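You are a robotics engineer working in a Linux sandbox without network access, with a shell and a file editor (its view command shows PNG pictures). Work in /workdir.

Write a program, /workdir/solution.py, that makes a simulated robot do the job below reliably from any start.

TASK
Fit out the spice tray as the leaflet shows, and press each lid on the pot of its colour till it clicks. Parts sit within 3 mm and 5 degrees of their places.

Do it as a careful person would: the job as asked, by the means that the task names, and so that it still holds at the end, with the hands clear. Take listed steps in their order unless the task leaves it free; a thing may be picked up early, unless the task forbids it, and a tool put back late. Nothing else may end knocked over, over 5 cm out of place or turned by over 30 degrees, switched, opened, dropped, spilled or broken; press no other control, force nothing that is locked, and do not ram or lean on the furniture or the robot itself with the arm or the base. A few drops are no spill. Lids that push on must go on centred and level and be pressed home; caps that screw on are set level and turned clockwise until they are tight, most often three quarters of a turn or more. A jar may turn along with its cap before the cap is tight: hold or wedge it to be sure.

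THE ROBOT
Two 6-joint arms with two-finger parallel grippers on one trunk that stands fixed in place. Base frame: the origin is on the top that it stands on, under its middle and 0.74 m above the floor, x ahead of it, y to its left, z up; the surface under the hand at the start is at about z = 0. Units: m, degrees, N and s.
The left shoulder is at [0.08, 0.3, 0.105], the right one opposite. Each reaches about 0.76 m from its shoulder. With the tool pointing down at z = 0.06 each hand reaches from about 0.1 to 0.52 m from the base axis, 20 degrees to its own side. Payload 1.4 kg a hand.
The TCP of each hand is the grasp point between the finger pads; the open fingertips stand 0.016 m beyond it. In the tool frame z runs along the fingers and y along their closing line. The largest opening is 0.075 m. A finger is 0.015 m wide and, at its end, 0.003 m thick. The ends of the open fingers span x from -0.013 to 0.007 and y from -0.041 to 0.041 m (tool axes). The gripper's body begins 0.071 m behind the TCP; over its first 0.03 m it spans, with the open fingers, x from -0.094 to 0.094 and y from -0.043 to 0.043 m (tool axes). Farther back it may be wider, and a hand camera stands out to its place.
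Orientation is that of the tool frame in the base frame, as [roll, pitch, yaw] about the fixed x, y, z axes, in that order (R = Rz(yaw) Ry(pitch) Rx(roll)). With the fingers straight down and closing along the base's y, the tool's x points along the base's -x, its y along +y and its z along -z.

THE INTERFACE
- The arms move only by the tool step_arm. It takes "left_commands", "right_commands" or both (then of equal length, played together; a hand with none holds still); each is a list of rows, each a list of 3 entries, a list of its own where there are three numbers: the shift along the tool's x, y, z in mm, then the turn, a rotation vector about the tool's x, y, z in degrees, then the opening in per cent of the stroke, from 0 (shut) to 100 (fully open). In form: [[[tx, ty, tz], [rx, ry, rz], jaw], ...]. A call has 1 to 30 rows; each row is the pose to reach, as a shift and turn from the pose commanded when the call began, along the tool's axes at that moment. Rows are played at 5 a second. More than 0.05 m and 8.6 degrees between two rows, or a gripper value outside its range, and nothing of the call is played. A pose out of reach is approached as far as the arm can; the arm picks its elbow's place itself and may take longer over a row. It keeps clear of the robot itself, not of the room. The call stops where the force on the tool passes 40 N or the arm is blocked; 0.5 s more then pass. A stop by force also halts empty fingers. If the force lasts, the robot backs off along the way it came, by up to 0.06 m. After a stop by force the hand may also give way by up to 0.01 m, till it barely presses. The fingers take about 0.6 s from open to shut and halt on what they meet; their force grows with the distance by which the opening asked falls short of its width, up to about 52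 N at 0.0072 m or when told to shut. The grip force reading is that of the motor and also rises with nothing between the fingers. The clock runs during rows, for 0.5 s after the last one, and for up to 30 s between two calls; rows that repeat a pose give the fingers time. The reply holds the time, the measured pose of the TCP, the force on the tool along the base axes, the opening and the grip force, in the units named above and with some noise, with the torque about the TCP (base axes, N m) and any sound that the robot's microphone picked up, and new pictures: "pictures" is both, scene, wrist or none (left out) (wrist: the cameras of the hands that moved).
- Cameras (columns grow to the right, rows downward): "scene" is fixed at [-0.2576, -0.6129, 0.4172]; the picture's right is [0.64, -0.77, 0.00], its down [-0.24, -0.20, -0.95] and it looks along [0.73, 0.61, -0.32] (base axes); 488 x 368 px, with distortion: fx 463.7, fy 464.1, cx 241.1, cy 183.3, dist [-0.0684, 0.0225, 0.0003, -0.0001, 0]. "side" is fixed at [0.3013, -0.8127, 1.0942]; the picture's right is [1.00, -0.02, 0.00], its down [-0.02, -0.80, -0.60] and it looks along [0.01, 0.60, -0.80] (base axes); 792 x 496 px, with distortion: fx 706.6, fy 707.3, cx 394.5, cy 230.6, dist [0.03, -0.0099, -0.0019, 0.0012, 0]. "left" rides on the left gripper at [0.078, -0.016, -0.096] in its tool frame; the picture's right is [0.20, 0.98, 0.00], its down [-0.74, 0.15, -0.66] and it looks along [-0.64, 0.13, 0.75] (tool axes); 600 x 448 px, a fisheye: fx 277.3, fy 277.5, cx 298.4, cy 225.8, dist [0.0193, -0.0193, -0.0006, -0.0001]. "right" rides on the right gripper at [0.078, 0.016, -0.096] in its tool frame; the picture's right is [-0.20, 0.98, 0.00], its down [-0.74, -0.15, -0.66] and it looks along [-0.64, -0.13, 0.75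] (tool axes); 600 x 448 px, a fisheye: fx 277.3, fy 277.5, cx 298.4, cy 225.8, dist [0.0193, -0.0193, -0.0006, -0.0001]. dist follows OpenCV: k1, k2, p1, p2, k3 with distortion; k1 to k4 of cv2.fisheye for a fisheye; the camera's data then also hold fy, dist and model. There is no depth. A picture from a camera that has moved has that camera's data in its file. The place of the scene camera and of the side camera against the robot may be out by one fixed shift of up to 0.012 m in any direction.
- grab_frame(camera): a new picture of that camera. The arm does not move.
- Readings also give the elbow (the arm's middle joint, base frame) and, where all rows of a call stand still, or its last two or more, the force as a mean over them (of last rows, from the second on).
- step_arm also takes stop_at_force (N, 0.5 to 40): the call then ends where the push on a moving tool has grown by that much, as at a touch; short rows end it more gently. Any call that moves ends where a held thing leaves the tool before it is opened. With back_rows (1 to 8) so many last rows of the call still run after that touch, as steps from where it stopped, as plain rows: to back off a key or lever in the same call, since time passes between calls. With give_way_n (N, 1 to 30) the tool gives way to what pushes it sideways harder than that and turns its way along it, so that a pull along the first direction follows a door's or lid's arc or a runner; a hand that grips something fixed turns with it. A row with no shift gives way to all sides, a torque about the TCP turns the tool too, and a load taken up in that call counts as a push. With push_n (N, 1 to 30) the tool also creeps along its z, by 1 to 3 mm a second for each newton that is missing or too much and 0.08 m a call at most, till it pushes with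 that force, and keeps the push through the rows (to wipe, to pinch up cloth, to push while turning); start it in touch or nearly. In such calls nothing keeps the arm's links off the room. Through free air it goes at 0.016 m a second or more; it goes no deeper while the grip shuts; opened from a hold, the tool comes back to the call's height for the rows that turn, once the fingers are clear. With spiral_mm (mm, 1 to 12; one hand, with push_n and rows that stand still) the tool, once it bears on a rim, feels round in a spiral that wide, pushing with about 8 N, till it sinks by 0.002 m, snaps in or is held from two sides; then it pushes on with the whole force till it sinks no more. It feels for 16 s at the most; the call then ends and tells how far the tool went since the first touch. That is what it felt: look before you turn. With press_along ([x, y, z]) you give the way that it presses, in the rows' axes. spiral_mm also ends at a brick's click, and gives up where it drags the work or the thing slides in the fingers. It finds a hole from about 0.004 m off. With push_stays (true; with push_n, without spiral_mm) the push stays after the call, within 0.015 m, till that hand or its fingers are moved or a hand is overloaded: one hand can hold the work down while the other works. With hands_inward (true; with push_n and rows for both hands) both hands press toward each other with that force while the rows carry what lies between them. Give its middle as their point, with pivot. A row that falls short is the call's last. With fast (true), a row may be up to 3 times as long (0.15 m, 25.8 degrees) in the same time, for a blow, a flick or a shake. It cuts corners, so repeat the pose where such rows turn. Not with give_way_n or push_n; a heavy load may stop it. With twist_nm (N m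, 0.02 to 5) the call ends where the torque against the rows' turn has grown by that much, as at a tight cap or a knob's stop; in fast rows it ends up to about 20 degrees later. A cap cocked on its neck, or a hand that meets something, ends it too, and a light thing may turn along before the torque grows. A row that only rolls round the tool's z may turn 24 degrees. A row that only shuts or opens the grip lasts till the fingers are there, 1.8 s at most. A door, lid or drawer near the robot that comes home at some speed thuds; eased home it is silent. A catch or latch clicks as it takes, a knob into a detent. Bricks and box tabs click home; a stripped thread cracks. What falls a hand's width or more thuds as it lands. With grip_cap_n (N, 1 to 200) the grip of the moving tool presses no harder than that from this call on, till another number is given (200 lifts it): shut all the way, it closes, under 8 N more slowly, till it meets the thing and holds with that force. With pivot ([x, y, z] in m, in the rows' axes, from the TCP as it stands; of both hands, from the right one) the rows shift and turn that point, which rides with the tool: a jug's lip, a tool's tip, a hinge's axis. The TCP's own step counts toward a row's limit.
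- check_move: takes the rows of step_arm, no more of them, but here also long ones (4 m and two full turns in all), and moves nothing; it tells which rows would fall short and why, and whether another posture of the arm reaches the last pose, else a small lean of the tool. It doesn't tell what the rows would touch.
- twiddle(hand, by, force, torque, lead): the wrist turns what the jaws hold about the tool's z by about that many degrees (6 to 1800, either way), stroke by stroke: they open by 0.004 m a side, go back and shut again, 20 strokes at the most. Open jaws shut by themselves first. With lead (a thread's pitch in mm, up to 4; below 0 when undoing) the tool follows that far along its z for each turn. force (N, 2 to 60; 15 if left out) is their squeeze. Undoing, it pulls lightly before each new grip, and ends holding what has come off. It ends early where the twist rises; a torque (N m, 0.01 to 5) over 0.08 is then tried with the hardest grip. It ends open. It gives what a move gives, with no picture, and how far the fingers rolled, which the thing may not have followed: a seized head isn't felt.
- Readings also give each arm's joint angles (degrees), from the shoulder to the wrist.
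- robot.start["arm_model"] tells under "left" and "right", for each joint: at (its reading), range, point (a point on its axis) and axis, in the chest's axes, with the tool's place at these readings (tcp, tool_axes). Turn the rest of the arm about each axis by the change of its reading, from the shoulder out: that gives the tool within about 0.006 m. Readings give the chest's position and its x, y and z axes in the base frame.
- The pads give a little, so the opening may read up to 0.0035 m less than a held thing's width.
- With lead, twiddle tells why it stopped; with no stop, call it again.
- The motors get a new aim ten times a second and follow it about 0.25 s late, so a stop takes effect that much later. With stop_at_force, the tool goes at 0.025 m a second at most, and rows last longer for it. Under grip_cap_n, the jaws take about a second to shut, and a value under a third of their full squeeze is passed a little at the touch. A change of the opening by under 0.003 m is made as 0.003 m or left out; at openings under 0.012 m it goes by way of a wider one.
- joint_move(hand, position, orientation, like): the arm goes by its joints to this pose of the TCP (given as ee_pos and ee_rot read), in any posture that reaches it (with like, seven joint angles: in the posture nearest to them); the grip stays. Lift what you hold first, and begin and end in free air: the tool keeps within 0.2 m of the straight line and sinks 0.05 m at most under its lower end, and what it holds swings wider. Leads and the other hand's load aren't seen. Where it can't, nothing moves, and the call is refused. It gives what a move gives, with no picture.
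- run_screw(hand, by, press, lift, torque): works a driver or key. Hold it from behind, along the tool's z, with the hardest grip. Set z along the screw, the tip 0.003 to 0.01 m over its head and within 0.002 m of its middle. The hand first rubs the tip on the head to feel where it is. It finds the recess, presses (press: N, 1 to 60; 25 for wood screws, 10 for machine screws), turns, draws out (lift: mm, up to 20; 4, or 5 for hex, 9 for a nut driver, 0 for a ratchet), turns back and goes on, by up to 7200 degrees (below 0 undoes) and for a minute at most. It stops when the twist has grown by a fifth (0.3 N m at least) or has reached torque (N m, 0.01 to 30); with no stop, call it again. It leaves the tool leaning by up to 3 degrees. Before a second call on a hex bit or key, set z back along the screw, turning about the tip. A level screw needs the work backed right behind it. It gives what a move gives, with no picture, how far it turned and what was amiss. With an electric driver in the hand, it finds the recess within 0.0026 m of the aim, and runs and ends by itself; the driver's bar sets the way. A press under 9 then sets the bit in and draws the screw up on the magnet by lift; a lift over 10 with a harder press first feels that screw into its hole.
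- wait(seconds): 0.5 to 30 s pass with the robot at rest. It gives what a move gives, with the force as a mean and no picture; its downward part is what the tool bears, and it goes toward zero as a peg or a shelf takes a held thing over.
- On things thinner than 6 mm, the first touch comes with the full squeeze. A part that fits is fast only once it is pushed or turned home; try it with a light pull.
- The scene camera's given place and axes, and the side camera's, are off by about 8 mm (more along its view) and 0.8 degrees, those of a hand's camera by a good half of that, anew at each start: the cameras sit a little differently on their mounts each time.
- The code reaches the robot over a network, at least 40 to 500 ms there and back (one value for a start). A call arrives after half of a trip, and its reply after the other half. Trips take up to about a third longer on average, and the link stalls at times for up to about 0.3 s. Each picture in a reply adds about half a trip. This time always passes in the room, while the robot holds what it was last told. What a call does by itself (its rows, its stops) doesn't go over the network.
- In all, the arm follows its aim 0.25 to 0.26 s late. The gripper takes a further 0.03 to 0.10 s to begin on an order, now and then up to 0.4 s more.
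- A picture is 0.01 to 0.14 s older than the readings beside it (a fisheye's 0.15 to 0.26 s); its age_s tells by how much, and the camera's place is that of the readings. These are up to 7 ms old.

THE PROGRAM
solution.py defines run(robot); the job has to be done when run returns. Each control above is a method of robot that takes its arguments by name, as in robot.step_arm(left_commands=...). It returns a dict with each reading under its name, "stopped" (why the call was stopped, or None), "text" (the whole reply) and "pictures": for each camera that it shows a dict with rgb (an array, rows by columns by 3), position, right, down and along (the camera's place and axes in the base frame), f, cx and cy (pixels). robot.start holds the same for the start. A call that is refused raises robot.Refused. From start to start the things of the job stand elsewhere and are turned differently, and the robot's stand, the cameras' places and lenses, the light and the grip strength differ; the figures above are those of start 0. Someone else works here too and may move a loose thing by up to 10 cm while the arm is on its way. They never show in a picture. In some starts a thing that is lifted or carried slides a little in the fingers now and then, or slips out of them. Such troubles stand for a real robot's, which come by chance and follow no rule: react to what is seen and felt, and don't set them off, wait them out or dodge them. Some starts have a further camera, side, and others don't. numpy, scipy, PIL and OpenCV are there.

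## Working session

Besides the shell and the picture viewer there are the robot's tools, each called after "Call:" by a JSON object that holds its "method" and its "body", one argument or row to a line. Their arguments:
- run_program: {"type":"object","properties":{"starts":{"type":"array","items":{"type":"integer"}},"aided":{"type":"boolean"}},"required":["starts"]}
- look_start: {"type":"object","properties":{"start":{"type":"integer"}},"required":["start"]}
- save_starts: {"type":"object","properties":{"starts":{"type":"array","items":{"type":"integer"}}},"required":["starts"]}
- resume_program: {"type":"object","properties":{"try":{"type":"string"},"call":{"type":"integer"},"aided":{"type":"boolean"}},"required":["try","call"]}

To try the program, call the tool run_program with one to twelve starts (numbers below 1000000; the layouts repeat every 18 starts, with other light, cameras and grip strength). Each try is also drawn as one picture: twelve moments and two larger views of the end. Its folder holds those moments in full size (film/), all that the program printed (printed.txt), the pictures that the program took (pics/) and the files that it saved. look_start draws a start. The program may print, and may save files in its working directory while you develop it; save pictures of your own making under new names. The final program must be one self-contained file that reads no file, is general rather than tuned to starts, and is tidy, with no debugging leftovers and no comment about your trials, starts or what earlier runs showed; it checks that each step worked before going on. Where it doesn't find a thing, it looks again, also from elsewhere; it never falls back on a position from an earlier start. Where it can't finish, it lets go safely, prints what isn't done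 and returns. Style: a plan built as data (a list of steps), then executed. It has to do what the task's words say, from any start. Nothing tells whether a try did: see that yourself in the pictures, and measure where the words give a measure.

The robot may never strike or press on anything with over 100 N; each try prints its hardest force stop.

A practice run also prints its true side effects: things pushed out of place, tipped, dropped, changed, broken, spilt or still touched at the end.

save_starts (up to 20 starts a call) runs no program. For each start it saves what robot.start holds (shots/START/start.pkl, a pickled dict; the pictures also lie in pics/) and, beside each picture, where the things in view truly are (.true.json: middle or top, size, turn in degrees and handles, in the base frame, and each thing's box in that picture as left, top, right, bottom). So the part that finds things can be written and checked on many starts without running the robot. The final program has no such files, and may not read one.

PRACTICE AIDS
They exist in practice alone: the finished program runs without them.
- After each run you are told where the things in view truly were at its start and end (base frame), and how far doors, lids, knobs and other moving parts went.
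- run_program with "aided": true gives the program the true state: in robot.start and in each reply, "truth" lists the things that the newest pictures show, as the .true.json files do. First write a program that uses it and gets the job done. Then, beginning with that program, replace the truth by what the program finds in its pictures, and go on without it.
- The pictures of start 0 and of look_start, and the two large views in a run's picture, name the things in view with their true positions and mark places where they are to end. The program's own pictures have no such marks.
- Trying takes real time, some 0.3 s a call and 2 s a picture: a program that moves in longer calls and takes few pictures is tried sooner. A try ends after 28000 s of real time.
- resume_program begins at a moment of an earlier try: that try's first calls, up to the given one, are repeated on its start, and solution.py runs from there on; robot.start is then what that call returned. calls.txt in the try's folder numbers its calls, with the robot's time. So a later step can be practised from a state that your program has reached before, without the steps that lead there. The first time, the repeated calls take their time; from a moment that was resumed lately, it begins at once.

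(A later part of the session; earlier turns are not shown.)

View /workdir/pics/m.png

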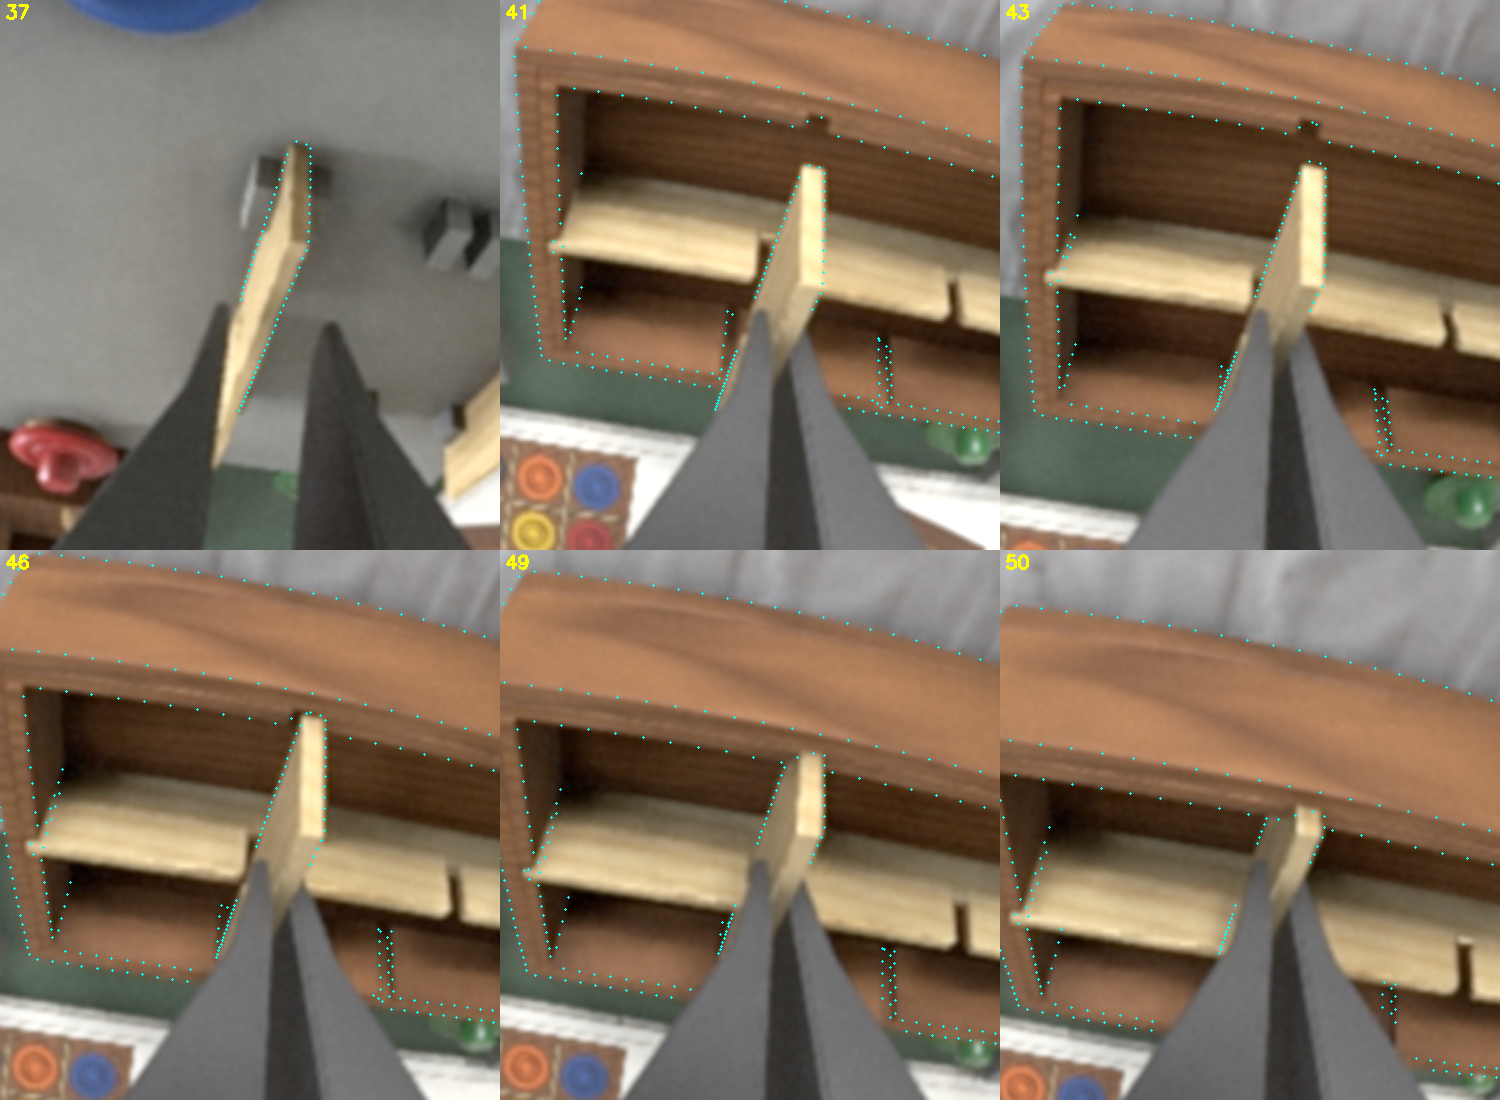

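```bash
cd /workdir && wc -l src/*.py dev/*.py
```

```text
   169 src/a_geometry.py
   219 src/b_shapes.py
   196 src/c_vision.py
   170 src/d_search.py
   182 src/e_arm.py
    51 src/f_calibration.py
   188 src/g_planning.py
   128 src/h_bench.py
   150 src/i_skills.py
    19 src/j_plan.py
    54 dev/devtail.py
    38 dev/dims.py
    78 dev/fingerba.py
    42 dev/kin.py
    71 dev/off.py
    29 dev/rig.py
  1472 dev/sol.py
    11 dev/t_board.py
    13 dev/t_board2.py
    16 dev/t_cal.py
    24 dev/t_col.py
    21 dev/t_col2.py
    13 dev/t_dim2.py
    22 dev/t_dim3.py
    23 dev/t_find.py
    30 dev/t_lab.py
    15 dev/t_leaf.py
    11 dev/t_map.py
    30 dev/t_plan.py
     8 dev/t_stair.py
    12 dev/t_stair2.py
     7 dev/t_tray0.py
    11 dev/t_zoom.py
    35 dev/vis.py
     9 dev/x_a.py
    16 dev/x_h.py
    17 dev/x_survey.py
  3600 total
```

```bash
cd /workdir && cat src/a_geometry.py src/b_shapes.py
```

```text
"""Fit out the spice tray: dividers, pots and lids, in the order of the leaflet.

The hands' cameras find every part by fitting solid models to the pictures.  Each
camera is calibrated against its own fingertips and each arm against the tray, and
the last centimetres of every move are steered by what the camera shows.
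Lengths are in metres and angles in radians unless a name or a comment says otherwise.
"""
from dataclasses import dataclass, field

import cv2
import numpy as np
from scipy.optimize import least_squares
from scipy.spatial.transform import Rotation

MM = 1e-3
DEG = np.pi / 180
X, Y, Z = np.eye(3)


class Setback(Exception):
    """A step did not work out; it may be tried again."""


# ---------------------------------------------------------------- poses
# A pose is a 4 x 4 matrix.  All helpers also take stacks of them.

def norm(v):
    return np.linalg.norm(v, axis=-1)


def unit(v):
    return v / (norm(v)[..., None] + 1e-12)


def dot(a, b):
    return (a * b).sum(-1)


def shift(offset):
    offset = np.asarray(offset, float)
    pose = np.zeros(offset.shape[:-1] + (4, 4)) + np.eye(4)
    pose[..., :3, 3] = offset
    return pose


def turn(axis, angle, centre=(0, 0, 0)):
    """The turn by an angle about the line through a centre."""
    vector = np.asarray(axis) * np.asarray(angle, float)[..., None]
    pose = np.zeros(vector.shape[:-1] + (4, 4)) + np.eye(4)
    matrices = Rotation.from_rotvec(vector.reshape(-1, 3)).as_matrix()
    pose[..., :3, :3] = matrices.reshape(vector.shape + (3,))
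    return shift(centre) @ pose @ shift(-np.asarray(centre))


def inverse(pose):
    return np.linalg.inv(pose)


def origin(pose):
    return pose[..., :3, 3]


def rotate(pose, vector):
    return (pose[..., :3, :3] @ np.asarray(vector, float)[..., None])[..., 0]


def carry(pose, points):
    """Points (n x 3) of a pose's frame, in the outer frame."""
    return points @ np.swapaxes(pose[..., :3, :3], -1, -2) + origin(pose)[..., None, :]


def frame(axes, position):
    pose = shift(position)
    pose[:3, :3] = Rotation.from_matrix(axes).as_matrix()
    return pose


def from_step(step):
    """The pose for a shift and a rotation vector, six numbers in all."""
    return shift(step[:3]) @ turn(step[3:], 1.0)


def to_step(pose):
    return np.r_[origin(pose), Rotation.from_matrix(pose[:3, :3]).as_rotvec()]


def blend(start, end, share):
    """The pose a share of the straight way from start to end."""
    return start @ from_step(share * to_step(inverse(start) @ end))


def angle_about(axis, a, b):
    return np.arctan2(dot(axis, np.cross(a, b)), dot(a, b) - dot(a, axis) * dot(b, axis))


def tilt_of(pose):
    return np.arccos(np.clip(pose[..., 2, 2], -1, 1))


def heading(vector):
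    return np.arctan2(vector[..., 1], vector[..., 0])


def grid(*axes):
    """All combinations of the given values, as one flat array for each argument."""
    return [a.ravel() for a in np.meshgrid(*axes, indexing="ij")]


FINGERS_DOWN = turn(Y, np.pi)


# ---------------------------------------------------------------- kinematics

class Chain:
    """Closed-form kinematics of an arm: a swivel, three parallel hinges and a wrist."""

    def __init__(self, start, side):
        model = start["arm_model"][side]
        chest = frame(np.array(start["chest axes"]).T, start["chest position"])
        used = [i for i, (low, high) in enumerate(model["range"]) if high > low]
        self.rest = np.radians(model["at"])[used]
        self.range = np.radians(model["range"])[used]
        self.points = carry(chest, np.array(model["point"])[used])
        self.axes = unit(rotate(chest, np.array(model["axis"])[used]))
        self.tool = chest @ frame(np.array(model["tool_axes"]).T, model["tcp"])
        self.base = self.points[0] * [1, 1, 0]
        self.wrist = self.points[4] + self.axes[4] * dot(self.points[5] - self.points[4],
                                                         self.axes[4])
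        straight = self.rest[2] - angle_about(self.axes[1], *np.diff(self.points[1:4], axis=0))
        self.range[2, 0] = max(self.range[2, 0], straight + 10 * DEG)

    def link(self, joints, count):
        """How the part of the arm behind so many joints has moved from its rest."""
        pose = np.eye(4)
        for i in range(count):
            pose = pose @ turn(self.axes[i], joints[..., i] - self.rest[i], self.points[i])
        return pose

    def forward(self, joints):
        return self.link(joints, 6) @ self.tool

    def solve(self, pose):
        """The joint angles for a pose; beyond reach, the elbow's are out of range."""
        swivel, hinge, _, _, bend, roll = self.axes
        shoulder, elbow, cuff = self.points[1:4]
        motion = pose @ inverse(self.tool)
        wrist = rotate(motion, self.wrist) + origin(motion)
        first = angle_about(swivel, self.wrist - self.base, wrist - self.base)
        motion = turn(swivel, -first, self.base) @ motion
        wrist = rotate(motion, self.wrist) + origin(motion)
        pointing = rotate(motion, roll)
        fifth = (np.arcsin(np.clip(dot(pointing, hinge), -1, 1)) - np.arcsin(dot(roll, hinge))
                 ) * np.sign(dot(np.cross(bend, roll), hinge))
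        pitch = angle_about(hinge, roll, pointing)
        sixth = angle_about(roll, rotate(inverse(motion), hinge), rotate(turn(bend, -fifth), hinge))
        span = wrist - rotate(turn(hinge, pitch), self.wrist - cuff) - shoulder
        upper, fore = elbow - shoulder, cuff - elbow
        cosine = (norm(span) ** 2 - norm(upper) ** 2 - norm(fore) ** 2) / (
            2 * norm(upper) * norm(fore))
        third = np.arccos(np.clip(cosine, -1, 1)) - angle_about(hinge, upper, fore)
        second = angle_about(hinge, upper + rotate(turn(hinge, third), fore), span)
        fourth = pitch - second - third
        return self.rest + np.stack([first, second, third, fourth, fifth, sixth], -1)

    def margin(self, joints):
        """How far the nearest joint is from its end."""
        return np.minimum(joints - self.range[:, 0], self.range[:, 1] - joints).min(-1)


# ---------------------------------------------------------------- solids
# Solids are given in mm.  Each tells where rays hit it, where its edges and faces lie
# and how far points are from it.

def spaced(low, high, step):
    """The middles of equal pieces of a range, each about a step long."""
    count = max(1, round((high - low) / step))
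    return low + (np.arange(count) + 0.5) * (high - low) / count


class Block:
    def __init__(self, material, *ranges):
        self.material = material
        self.low, self.high = np.sort(ranges).T * MM

    def hit(self, eye, rays):
        """The depth at which each ray enters, and through which kind of face."""
        ends = np.array([self.low - eye, self.high - eye])[:, None] / (rays + 1e-12)
        near, far = ends.min(0), ends.max(0)
        depth = near.max(-1)
        return np.where((depth > 0) & (depth < far.min(-1)), depth, FAR), near.argmax(-1)

    def edges(self, eye, step):
        """Points on the edges, with the edges' directions."""
        for axis in range(3):
            values = list(zip(self.low, self.high))
            values[axis] = spaced(*values[axis], step)
            points = np.stack(grid(*values), -1)
            yield points, np.eye(3)[axis] + 0 * points

    def faces(self, step):
        """Points on the faces, with normals as long as the areas that they stand for."""
        size = self.high - self.low
        for axis in range(3):
            for level, sign in ((self.low[axis], -1), (self.high[axis], 1)):
                values = [spaced(low, high, step) for low, high in zip(self.low, self.high)]
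                values[axis] = [level]
                points = np.stack(grid(*values), -1)
                area = size.prod() / size[axis] / len(points)
                yield points, sign * area * np.eye(3)[axis] + 0 * points

    def distance(self, points):
        beyond = np.maximum(self.low - points, points - self.high)
        return norm(np.maximum(beyond, 0)) + np.minimum(beyond.max(-1), 0)


class Tube:
    def __init__(self, material, radii, heights):
        self.material = material
        self.inner, self.outer = np.array(radii) * MM
        self.bottom, self.top = np.array(heights) * MM

    def hit(self, eye, rays):
        def crossings(radius):
            square = dot(rays[:, :2], rays[:, :2]) + 1e-12
            middle = -rays[:, :2] @ eye[:2] / square
            gap = middle ** 2 - (eye[:2] @ eye[:2] - radius ** 2) / square
            half = np.sqrt(abs(gap)) * np.sign(gap)
            return middle - half, middle + half

        caps = (np.array([[self.bottom], [self.top]]) - eye[2]) / (rays[:, 2] + 1e-12)
        wall_in, wall_out = crossings(self.outer)
        bore_in, bore_out = crossings(self.inner)
        depth = np.maximum(caps.min(0), wall_in)
        in_bore = (bore_in < depth) & (depth < bore_out)
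        face = np.where(in_bore, 1, np.where(wall_in < depth, 2, 0))
        depth = np.where(in_bore, bore_out, depth)
        return np.where((depth > 0) & (depth < np.minimum(caps.max(0), wall_out)), depth, FAR), face

    @staticmethod
    def circle(radius, step):
        angles = spaced(0, 2 * np.pi, min(step / radius, 0.8))
        return np.stack([np.cos(angles), np.sin(angles), 0 * angles], -1)

    def edges(self, eye, step):
        for radius in filter(None, (self.inner, self.outer)):
            spokes = self.circle(radius, step)
            for height in (self.bottom, self.top):
                yield radius * spokes + height * Z, np.cross(Z, spokes)
        if norm(eye[:2]) > self.outer:
            aside = np.arccos(self.outer / norm(eye[:2]))
            angles, heights = grid(heading(eye) + np.array([-aside, aside]),
                                   spaced(self.bottom, self.top, step))
            points = np.stack([self.outer * np.cos(angles), self.outer * np.sin(angles), heights], -1)
            yield points, Z + 0 * points

    def faces(self, step):
        spokes = self.circle(self.outer, step)
        heights = spaced(self.bottom, self.top, step)
        area = 2 * np.pi * self.outer * (self.top - self.bottom) / len(spokes) / len(heights)
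        for height in heights:
            yield self.outer * spokes + height * Z, area * spokes
        radii = spaced(self.inner, self.outer, step)
        for radius in radii:
            spokes = self.circle(radius, step)
            area = 2 * np.pi * radius * (self.outer - self.inner) / len(spokes) / len(radii)
            for height, sign in ((self.bottom, -1), (self.top, 1)):
                yield radius * spokes + height * Z, sign * area * Z + 0 * spokes

    def distance(self, points):
        beyond = np.stack([norm(points[..., :2]) - self.outer,
                           np.maximum(self.bottom - points[..., 2], points[..., 2] - self.top)], -1)
        return norm(np.maximum(beyond, 0)) + np.minimum(beyond.max(-1), 0)


class Thing:
    """A rigid thing.  Its frame lies in the middle of its underside, with z up.

    The solids show it as it is; the hull is a plainer form without hollows.
    """

    def __init__(self, kind, colour, solids, hull, step):
        self.kind, self.colour, self.solids, self.hull = kind, colour, solids, hull
        self.round = isinstance(hull[0], Tube)
        self.name = f"{colour} {kind}" if colour in COLOURS else kind
        self.step = step * MM
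        self.pose, self.merit, self.placed = None, 0.0, False
        self.skin = []
        for solid in hull:
            points, normals = map(np.concatenate, zip(*solid.faces(2.5 * self.step)))
            bare = self.distance(points + 0.2 * MM * unit(normals)) > 0
            self.skin.append((solid.material, points[bare], normals[bare]))
        self.corners = np.concatenate([points for solid in hull
                                       for points, _ in solid.edges(Z, 2.5 * self.step)])
        self.middle = (self.corners.min(0) + self.corners.max(0)) / 2
        self.radius = norm(self.corners - self.middle).max()

    @property
    def centre(self):
        return origin(self.pose @ shift(self.middle))

    def distance(self, points):
        return np.min([solid.distance(points) for solid in self.hull], 0)

    def lowest(self, poses):
        return carry(poses, self.corners)[..., 2].min(-1)

    def rested(self, poses, level):
        """The poses, raised or lowered till the thing rests on a level."""
        return shift(Z * (level - self.lowest(poses))[..., None]) @ poses

    def cast(self, eye, rays):
        """For rays in the thing's frame: the depth, the material and the kind of face met."""
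        depths, faces = map(np.array, zip(*(solid.hit(eye, rays) for solid in self.solids)))
        first, each = depths.argmin(0), np.arange(len(rays))
        materials = np.array([MATERIALS.index(solid.material) for solid in self.solids])
        met = depths[first, each] < FAR
        return depths[first, each], np.where(met, materials[first], 0), faces[first, each] * met


# ---------------------------------------------------------------- the parts

FAR = 9.0
COLOURS = ("green", "yellow", "red", "black", "orange", "blue")
MATERIALS = ("unknown", "wood", "hollow", "tray", "paper", "board", "hand") + COLOURS
BOARD_TOP = 18 * MM
TRAY_FLOOR = 8 * MM
TRAY_TOP = 36 * MM
CELL_PITCH = 56 * MM
POT_HEIGHT = 42 * MM
PLUG_DEPTH = 5 * MM


def make_tray():
    solids = [Block("tray", (-86, 86), (-58, 58), (1, 8.3))]
    for s in (-1, 1):
        solids += [Block("tray", (-91, 91), (s * 58, s * 63), (1, 36)),
                   Block("tray", (s * 86, s * 91), (-58, 58), (1, 36))]
        solids += [Block("tray", span, (s * 54, s * 58), (8, 36))
                   for span in ((-86, -30.3), (-25.7, 25.7), (30.3, 86))]
        solids += [Block("tray", (s * 82, s * 86), span, (8, 36))
                   for span in ((-54, -2.3), (2.3, 54))]
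    return Thing("tray", "tray", solids, [Block("tray", (-91, 91), (-63, 63), (0, 36))], 5)


def make_divider(kind):
    if kind == "long divider":
        half, whole, notched = 85.5, (0, 14), (14, 28)
        spans = ((-half, -30.3), (-25.7, 25.7), (30.3, half))
    else:
        half, whole, notched = 57.5, (14, 28), (0, 14)
        spans = ((-half, -2.3), (2.3, half))
    solids = [Block("wood", (-half, half), (-2, 2), whole)]
    solids += [Block("wood", span, (-2, 2), notched) for span in spans]
    return Thing(kind, "wood", solids, [Block("wood", (-half, half), (-2, 2), (0, 28))], 2.5)


def make_pot(colour):
    rim = Tube("wood", (17.65, 21.8), (35, 42))
    solids = [rim, Tube(colour, (17.8, 21.8), (0.8, 35)), Tube(colour, (0, 17.8), (0.8, 2)),
              Tube("hollow", (17.64, 17.8), (2, 41.99)), Tube("hollow", (0, 17.8), (2, 4))]
    hull = [rim, Tube(colour, (0, 21.8), (0, 35)), Tube("hollow", (0, 17.65), (35, 42))]
    return Thing("pot", colour, solids, hull, 2.5)


def make_lid(colour):
    solids = [Tube("wood", (0, 17.2), (0, 5.7)), Tube(colour, (0, 21.8), (5.7, 8.7)),
              Tube(colour, (0, 7.05), (8.7, 23))]
    return Thing("lid", colour, solids, solids, 2)


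def make_board(depth):
    slab = [Block("board", (-depth / 2, depth / 2), (-121, 121), (0, 18))]
    return Thing("board", "board", slab, slab, 8)


def make_leaflet():
    sheet = [Block("paper", (-210, 210), (-3, 3), (0, 300))]
    return Thing("leaflet", "paper", sheet, sheet, 12)


def make_post(position, height):
    """The foot of an arm or of the trunk, with a column up to a height in mm."""
    column = [Tube("hand", (0, 55), (0, 100)), Tube("hand", (0, 30), (100, height))]
    post = Thing("post", "hand", column, column, 10)
    post.pose = shift(position)
    return post
```

```bash
cd /workdir && cat src/c_vision.py
```

```text
# ---------------------------------------------------------------- pictures

class View:
    """A picture of a hand's camera, with the state of the arm when it was taken."""

    def __init__(self, arm, picture):
        self.arm, self.joints, self.width = arm, arm.joints, arm.width
        self.focal = np.array([picture["f"], picture["fy"]])
        self.centre = np.array([picture["cx"], picture["cy"]])
        self.lens = np.r_[picture["dist"][::-1], 1]
        self.image = cv2.GaussianBlur(picture["rgb"].astype(np.float32), (0, 0), 0.6)
        self.image *= arm.balance
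        self.likeness = classify(self.image)
        self.masks = {held: self.open_to(held) for held in (False, True)}

    @property
    def tool(self):
        return self.arm.chain.forward(self.joints + self.arm.offsets)

    @property
    def pose(self):
        return self.tool @ self.arm.mount

    def project(self, points):
        """The pixels of points that are given in the camera's frame."""
        aside = np.hypot(points[..., 0], points[..., 1]) + 1e-12
        angle = np.arctan2(aside, points[..., 2])
        bent = angle * np.polyval(self.lens, np.minimum(angle, 1.3) ** 2)
        return points[..., :2] * (bent / aside)[..., None] * self.focal + self.centre

    def rays(self, pixels):
        """The directions of pixels in the camera's frame."""
        offset = (pixels - self.centre) / self.focal
        angle = bent = norm(offset)[..., None]
        for _ in range(5):
            angle = bent / np.polyval(self.lens, np.minimum(angle, 1.3) ** 2)
        return np.concatenate([unit(offset) * np.sin(angle), np.cos(angle)], -1)

    def cover(self, mask, points, grow=0):
        """Clear the patch of a mask that points in the camera's frame span."""
        outline = cv2.convexHull(self.project(points).round().astype(np.int32))
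        cv2.fillConvexPoly(mask, outline, 0)
        cv2.polylines(mask, [outline], True, 0, 1 + 2 * grow)

    def open_to(self, held=False):
        """1 where the hand does not hide the room (or a thing that it holds), else 0."""
        mask = np.zeros(self.image.shape[:2], np.float32)
        cv2.circle(mask, tuple(self.centre.round().astype(int)), IMAGE_RADIUS, 1, -1)
        mask[[0, -1]] = mask[:, [0, -1]] = 0
        for part in hand_screens(self.arm.side, self.width, held):
            self.cover(mask, carry(inverse(self.arm.mount), part), 2)
        return mask


IMAGE_RADIUS = 282


def sample(image, pixels):
    """An image's values at pixels; 0 outside it."""
    flat = pixels.reshape(-1, pixels.shape[-2], 2).astype(np.float32)
    values = cv2.remap(image, flat[..., 0], flat[..., 1], cv2.INTER_LINEAR)
    return values.reshape(pixels.shape[:-1] + image.shape[2:])


# How each material looks.  Glow grows with saturation and brightness; matt is the
# brightness without highlights.
LOOKS = {
    "wood": dict(hue=(29, 48), saturation=(0.28, 0.58), brightness=(0.27, 9)),
    "hollow": dict(hue=(28.5, 42), saturation=(0.44, 9), brightness=(-1, 0.38)),
    "tray": dict(hue=(16, 28.5), saturation=(0.42, 9), glow=(-1, 0.96)),
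    "paper": dict(saturation=(-1, 0.17), brightness=(0.5, 9)),
    "board": dict(saturation=(-1, 0.12), brightness=(0.17, 0.47)),
    "green": dict(hue=(105, 150), saturation=(0.31, 9)),
    "yellow": dict(hue=(39, 58), saturation=(0.52, 9), glow=(0.85, 9)),
    "red": dict(hue=(-15, 12), saturation=(0.3, 9)),
    "black": dict(saturation=(-1, 0.2), matt=(-1, 0.235)),
    "orange": dict(hue=(12, 30), saturation=(0.4, 9), glow=(0.92, 9)),
    "blue": dict(hue=(200, 240), saturation=(0.3, 9))}
SOFTNESS = dict(hue=5, saturation=0.1, brightness=0.12, glow=0.12, matt=0.12)


def classify(image):
    """For each material, how much each pixel looks like it, from 0 to 1."""
    hue, saturation, value = cv2.split(cv2.cvtColor(image / 255, cv2.COLOR_RGB2HSV))
    traits = dict(hue=(hue + 60) % 360 - 60, saturation=saturation, brightness=value,
                  glow=saturation + 0.6 * value,
                  matt=cv2.morphologyEx(value, cv2.MORPH_OPEN, np.ones((5, 5))))
    return {material: np.prod([
        np.clip(0.5 + np.minimum(traits[name] - low, high - traits[name]) / SOFTNESS[name], 0, 1)
        for name, (low, high) in look.items()], 0) for material, look in LOOKS.items()}


# ---------------------------------------------------------------- fitting models to pictures

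def pixel_normals(view, local, points, tangents):
    """The pixels of edge points, and the directions across the edges there."""
    pixels = view.project(carry(local, points))
    ahead = unit(view.project(carry(local, points + 0.1 * MM * tangents)) - pixels)
    return pixels, ahead[:, ::-1] * [1, -1]


def hidden(view, rays, depths, others):
    """Which points (rays in the camera's frame, and depths) lie behind other things."""
    behind = np.zeros(len(rays), bool)
    for other in others:
        camera = inverse(other.pose) @ view.pose
        towards, turned = other.middle - origin(camera), rotate(camera, rays)
        near = norm(np.cross(turned, towards)) < other.radius
        if near.any():
            behind[near] |= other.cast(origin(camera), turned[near])[0] < depths[near] - MM
    return behind


def visible_edges(view, thing, pose, others):
    """Points on the edges that a view shows clearly, their directions and the two materials."""
    local = inverse(view.pose) @ pose
    eye = origin(inverse(local))
    points, tangents = map(np.concatenate, zip(*(
        edge for solid in thing.solids for edge in solid.edges(eye, thing.step))))
    pixels, across = pixel_normals(view, local, points, tangents)
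    probes = view.rays(pixels + np.array([-1.5, -0.04, 0.04, 1.5])[:, None, None] * across)
    depth, material, face = (values.reshape(4, -1) for values in
                             thing.cast(eye, probes.reshape(-1, 3) @ local[:3, :3]))
    surface, distance = 3 * material + face, norm(points - eye)
    keep = ((abs(depth[1:3].min(0) - distance) < 2 * MM)
            & ((surface[1] != surface[2]) | (abs(depth[1] - depth[2]) > 3 * MM))
            & (surface[0] == surface[1]) & (surface[2] == surface[3])
            & (sample(view.masks[thing is view.arm.load], pixels) > 0.9))
    if thing.colour == "wood":
        keep &= material[1] != material[2]      # a divider's edges are rounded: only its outline is sharp
    keep[keep] = ~hidden(view, probes[1, keep], distance[keep], others)
    return points[keep], tangents[keep], material[1:3, keep]


def seek_edges(view, pixels, across, sides, span):
    """How far from each pixel its edge lies, and how clear it is.

    Over a wide span the edge is where the expected materials meet, over a narrow one
    where the colour changes most.
    """
    offsets = np.arange(-span - 2, span + 2.1, 0.5)
    lines = pixels[:, None] + offsets[:, None] * across[:, None]
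    if span > 3:
        profile = sum(sample(view.likeness[MATERIALS[m]], lines)
                      * (1.0 * (sides[1] == m) - (sides[0] == m))[:, None]
                      for m in set(sides.ravel()) - {0}) + 0 * lines[..., 0]
        strength = sum(np.roll(profile, -k, 1) - np.roll(profile, k, 1) for k in (2, 4)) / 1.5
    else:
        sideways = (across[:, ::-1] * [1, -1])[:, None]
        profile = sum(sample(view.image, lines + k * sideways) for k in (-1, 0, 1)) / 3
        strength = (norm(np.roll(profile, -1, 1) - np.roll(profile, 1, 1))
                    / (norm(profile) + 100) - 0.012) / 0.04
    best = 4 + (strength * np.exp(-0.5 * (offsets / span) ** 2))[:, 4:-4].argmax(1)
    before, peak, after = (strength[np.arange(len(best)), best + k] for k in (-1, 0, 1))
    refined = np.clip((after - before) / np.maximum(2 * peak - before - after, 1e-6), -2, 2)
    return offsets[best] + refined / 4, np.clip(peak, 0, 1)


def fit_edges(views, edges_of, pose, anchor, spread, spans):
    """Move a pose till its edges lie on those in the views.

    The spread tells how far the pose may be out along and about the anchor's axes.
    Returns the pose and the share of its edges that the views bear out.
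    """
    step, stiffness = np.zeros(6), np.diag(np.array(spread) ** -2.0)
    for span in spans:
        poses = np.array([anchor @ from_step(step + nudge) @ inverse(anchor) @ pose
                          for nudge in 1e-4 * np.eye(7, 6, -1)])
        found = []
        for view in views:
            local = inverse(view.pose) @ poses
            points, tangents, sides = edges_of(view, poses[0])
            if len(points):
                pixels, across = pixel_normals(view, local[0], points, tangents)
                slopes = dot(view.project(carry(local[1:], points)) - pixels, across).T / 1e-4
                found.append((slopes, *seek_edges(view, pixels, across, sides, span)))
        if sum(len(part[0]) for part in found) < 20:
            return pose, 0.0
        slopes, gaps, clarity = map(np.concatenate, zip(*found))
        change = np.zeros(6)
        for width in span * np.array([1, 0.6, 0.4, 0.3, 0.2, 0.2, 0.2, 0.2]):
            weights = clarity / (1 + ((gaps - slopes @ change) / width) ** 2) / (span / 2) ** 2
            change = np.linalg.solve(slopes.T * weights @ slopes + stiffness,
                                     slopes.T * weights @ gaps - stiffness @ step)
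        step += change
    support = np.mean(clarity * (abs(gaps - slopes @ change) < 0.4 * span))
    return anchor @ from_step(step) @ inverse(anchor) @ pose, support


def fit(views, thing, pose, spread, others=(), spans=(10, 6, 4, 3, 2, 2), axes=np.eye(4)):
    """Fit a thing to views; the spread is in mm and degrees, along and about the given axes."""
    anchor = frame(axes[:3, :3], origin(pose @ shift(thing.middle)))
    return fit_edges(views, lambda view, now: visible_edges(view, thing, now, others), pose,
                     anchor, np.array(spread) * np.repeat([MM, DEG], 3), spans)
```

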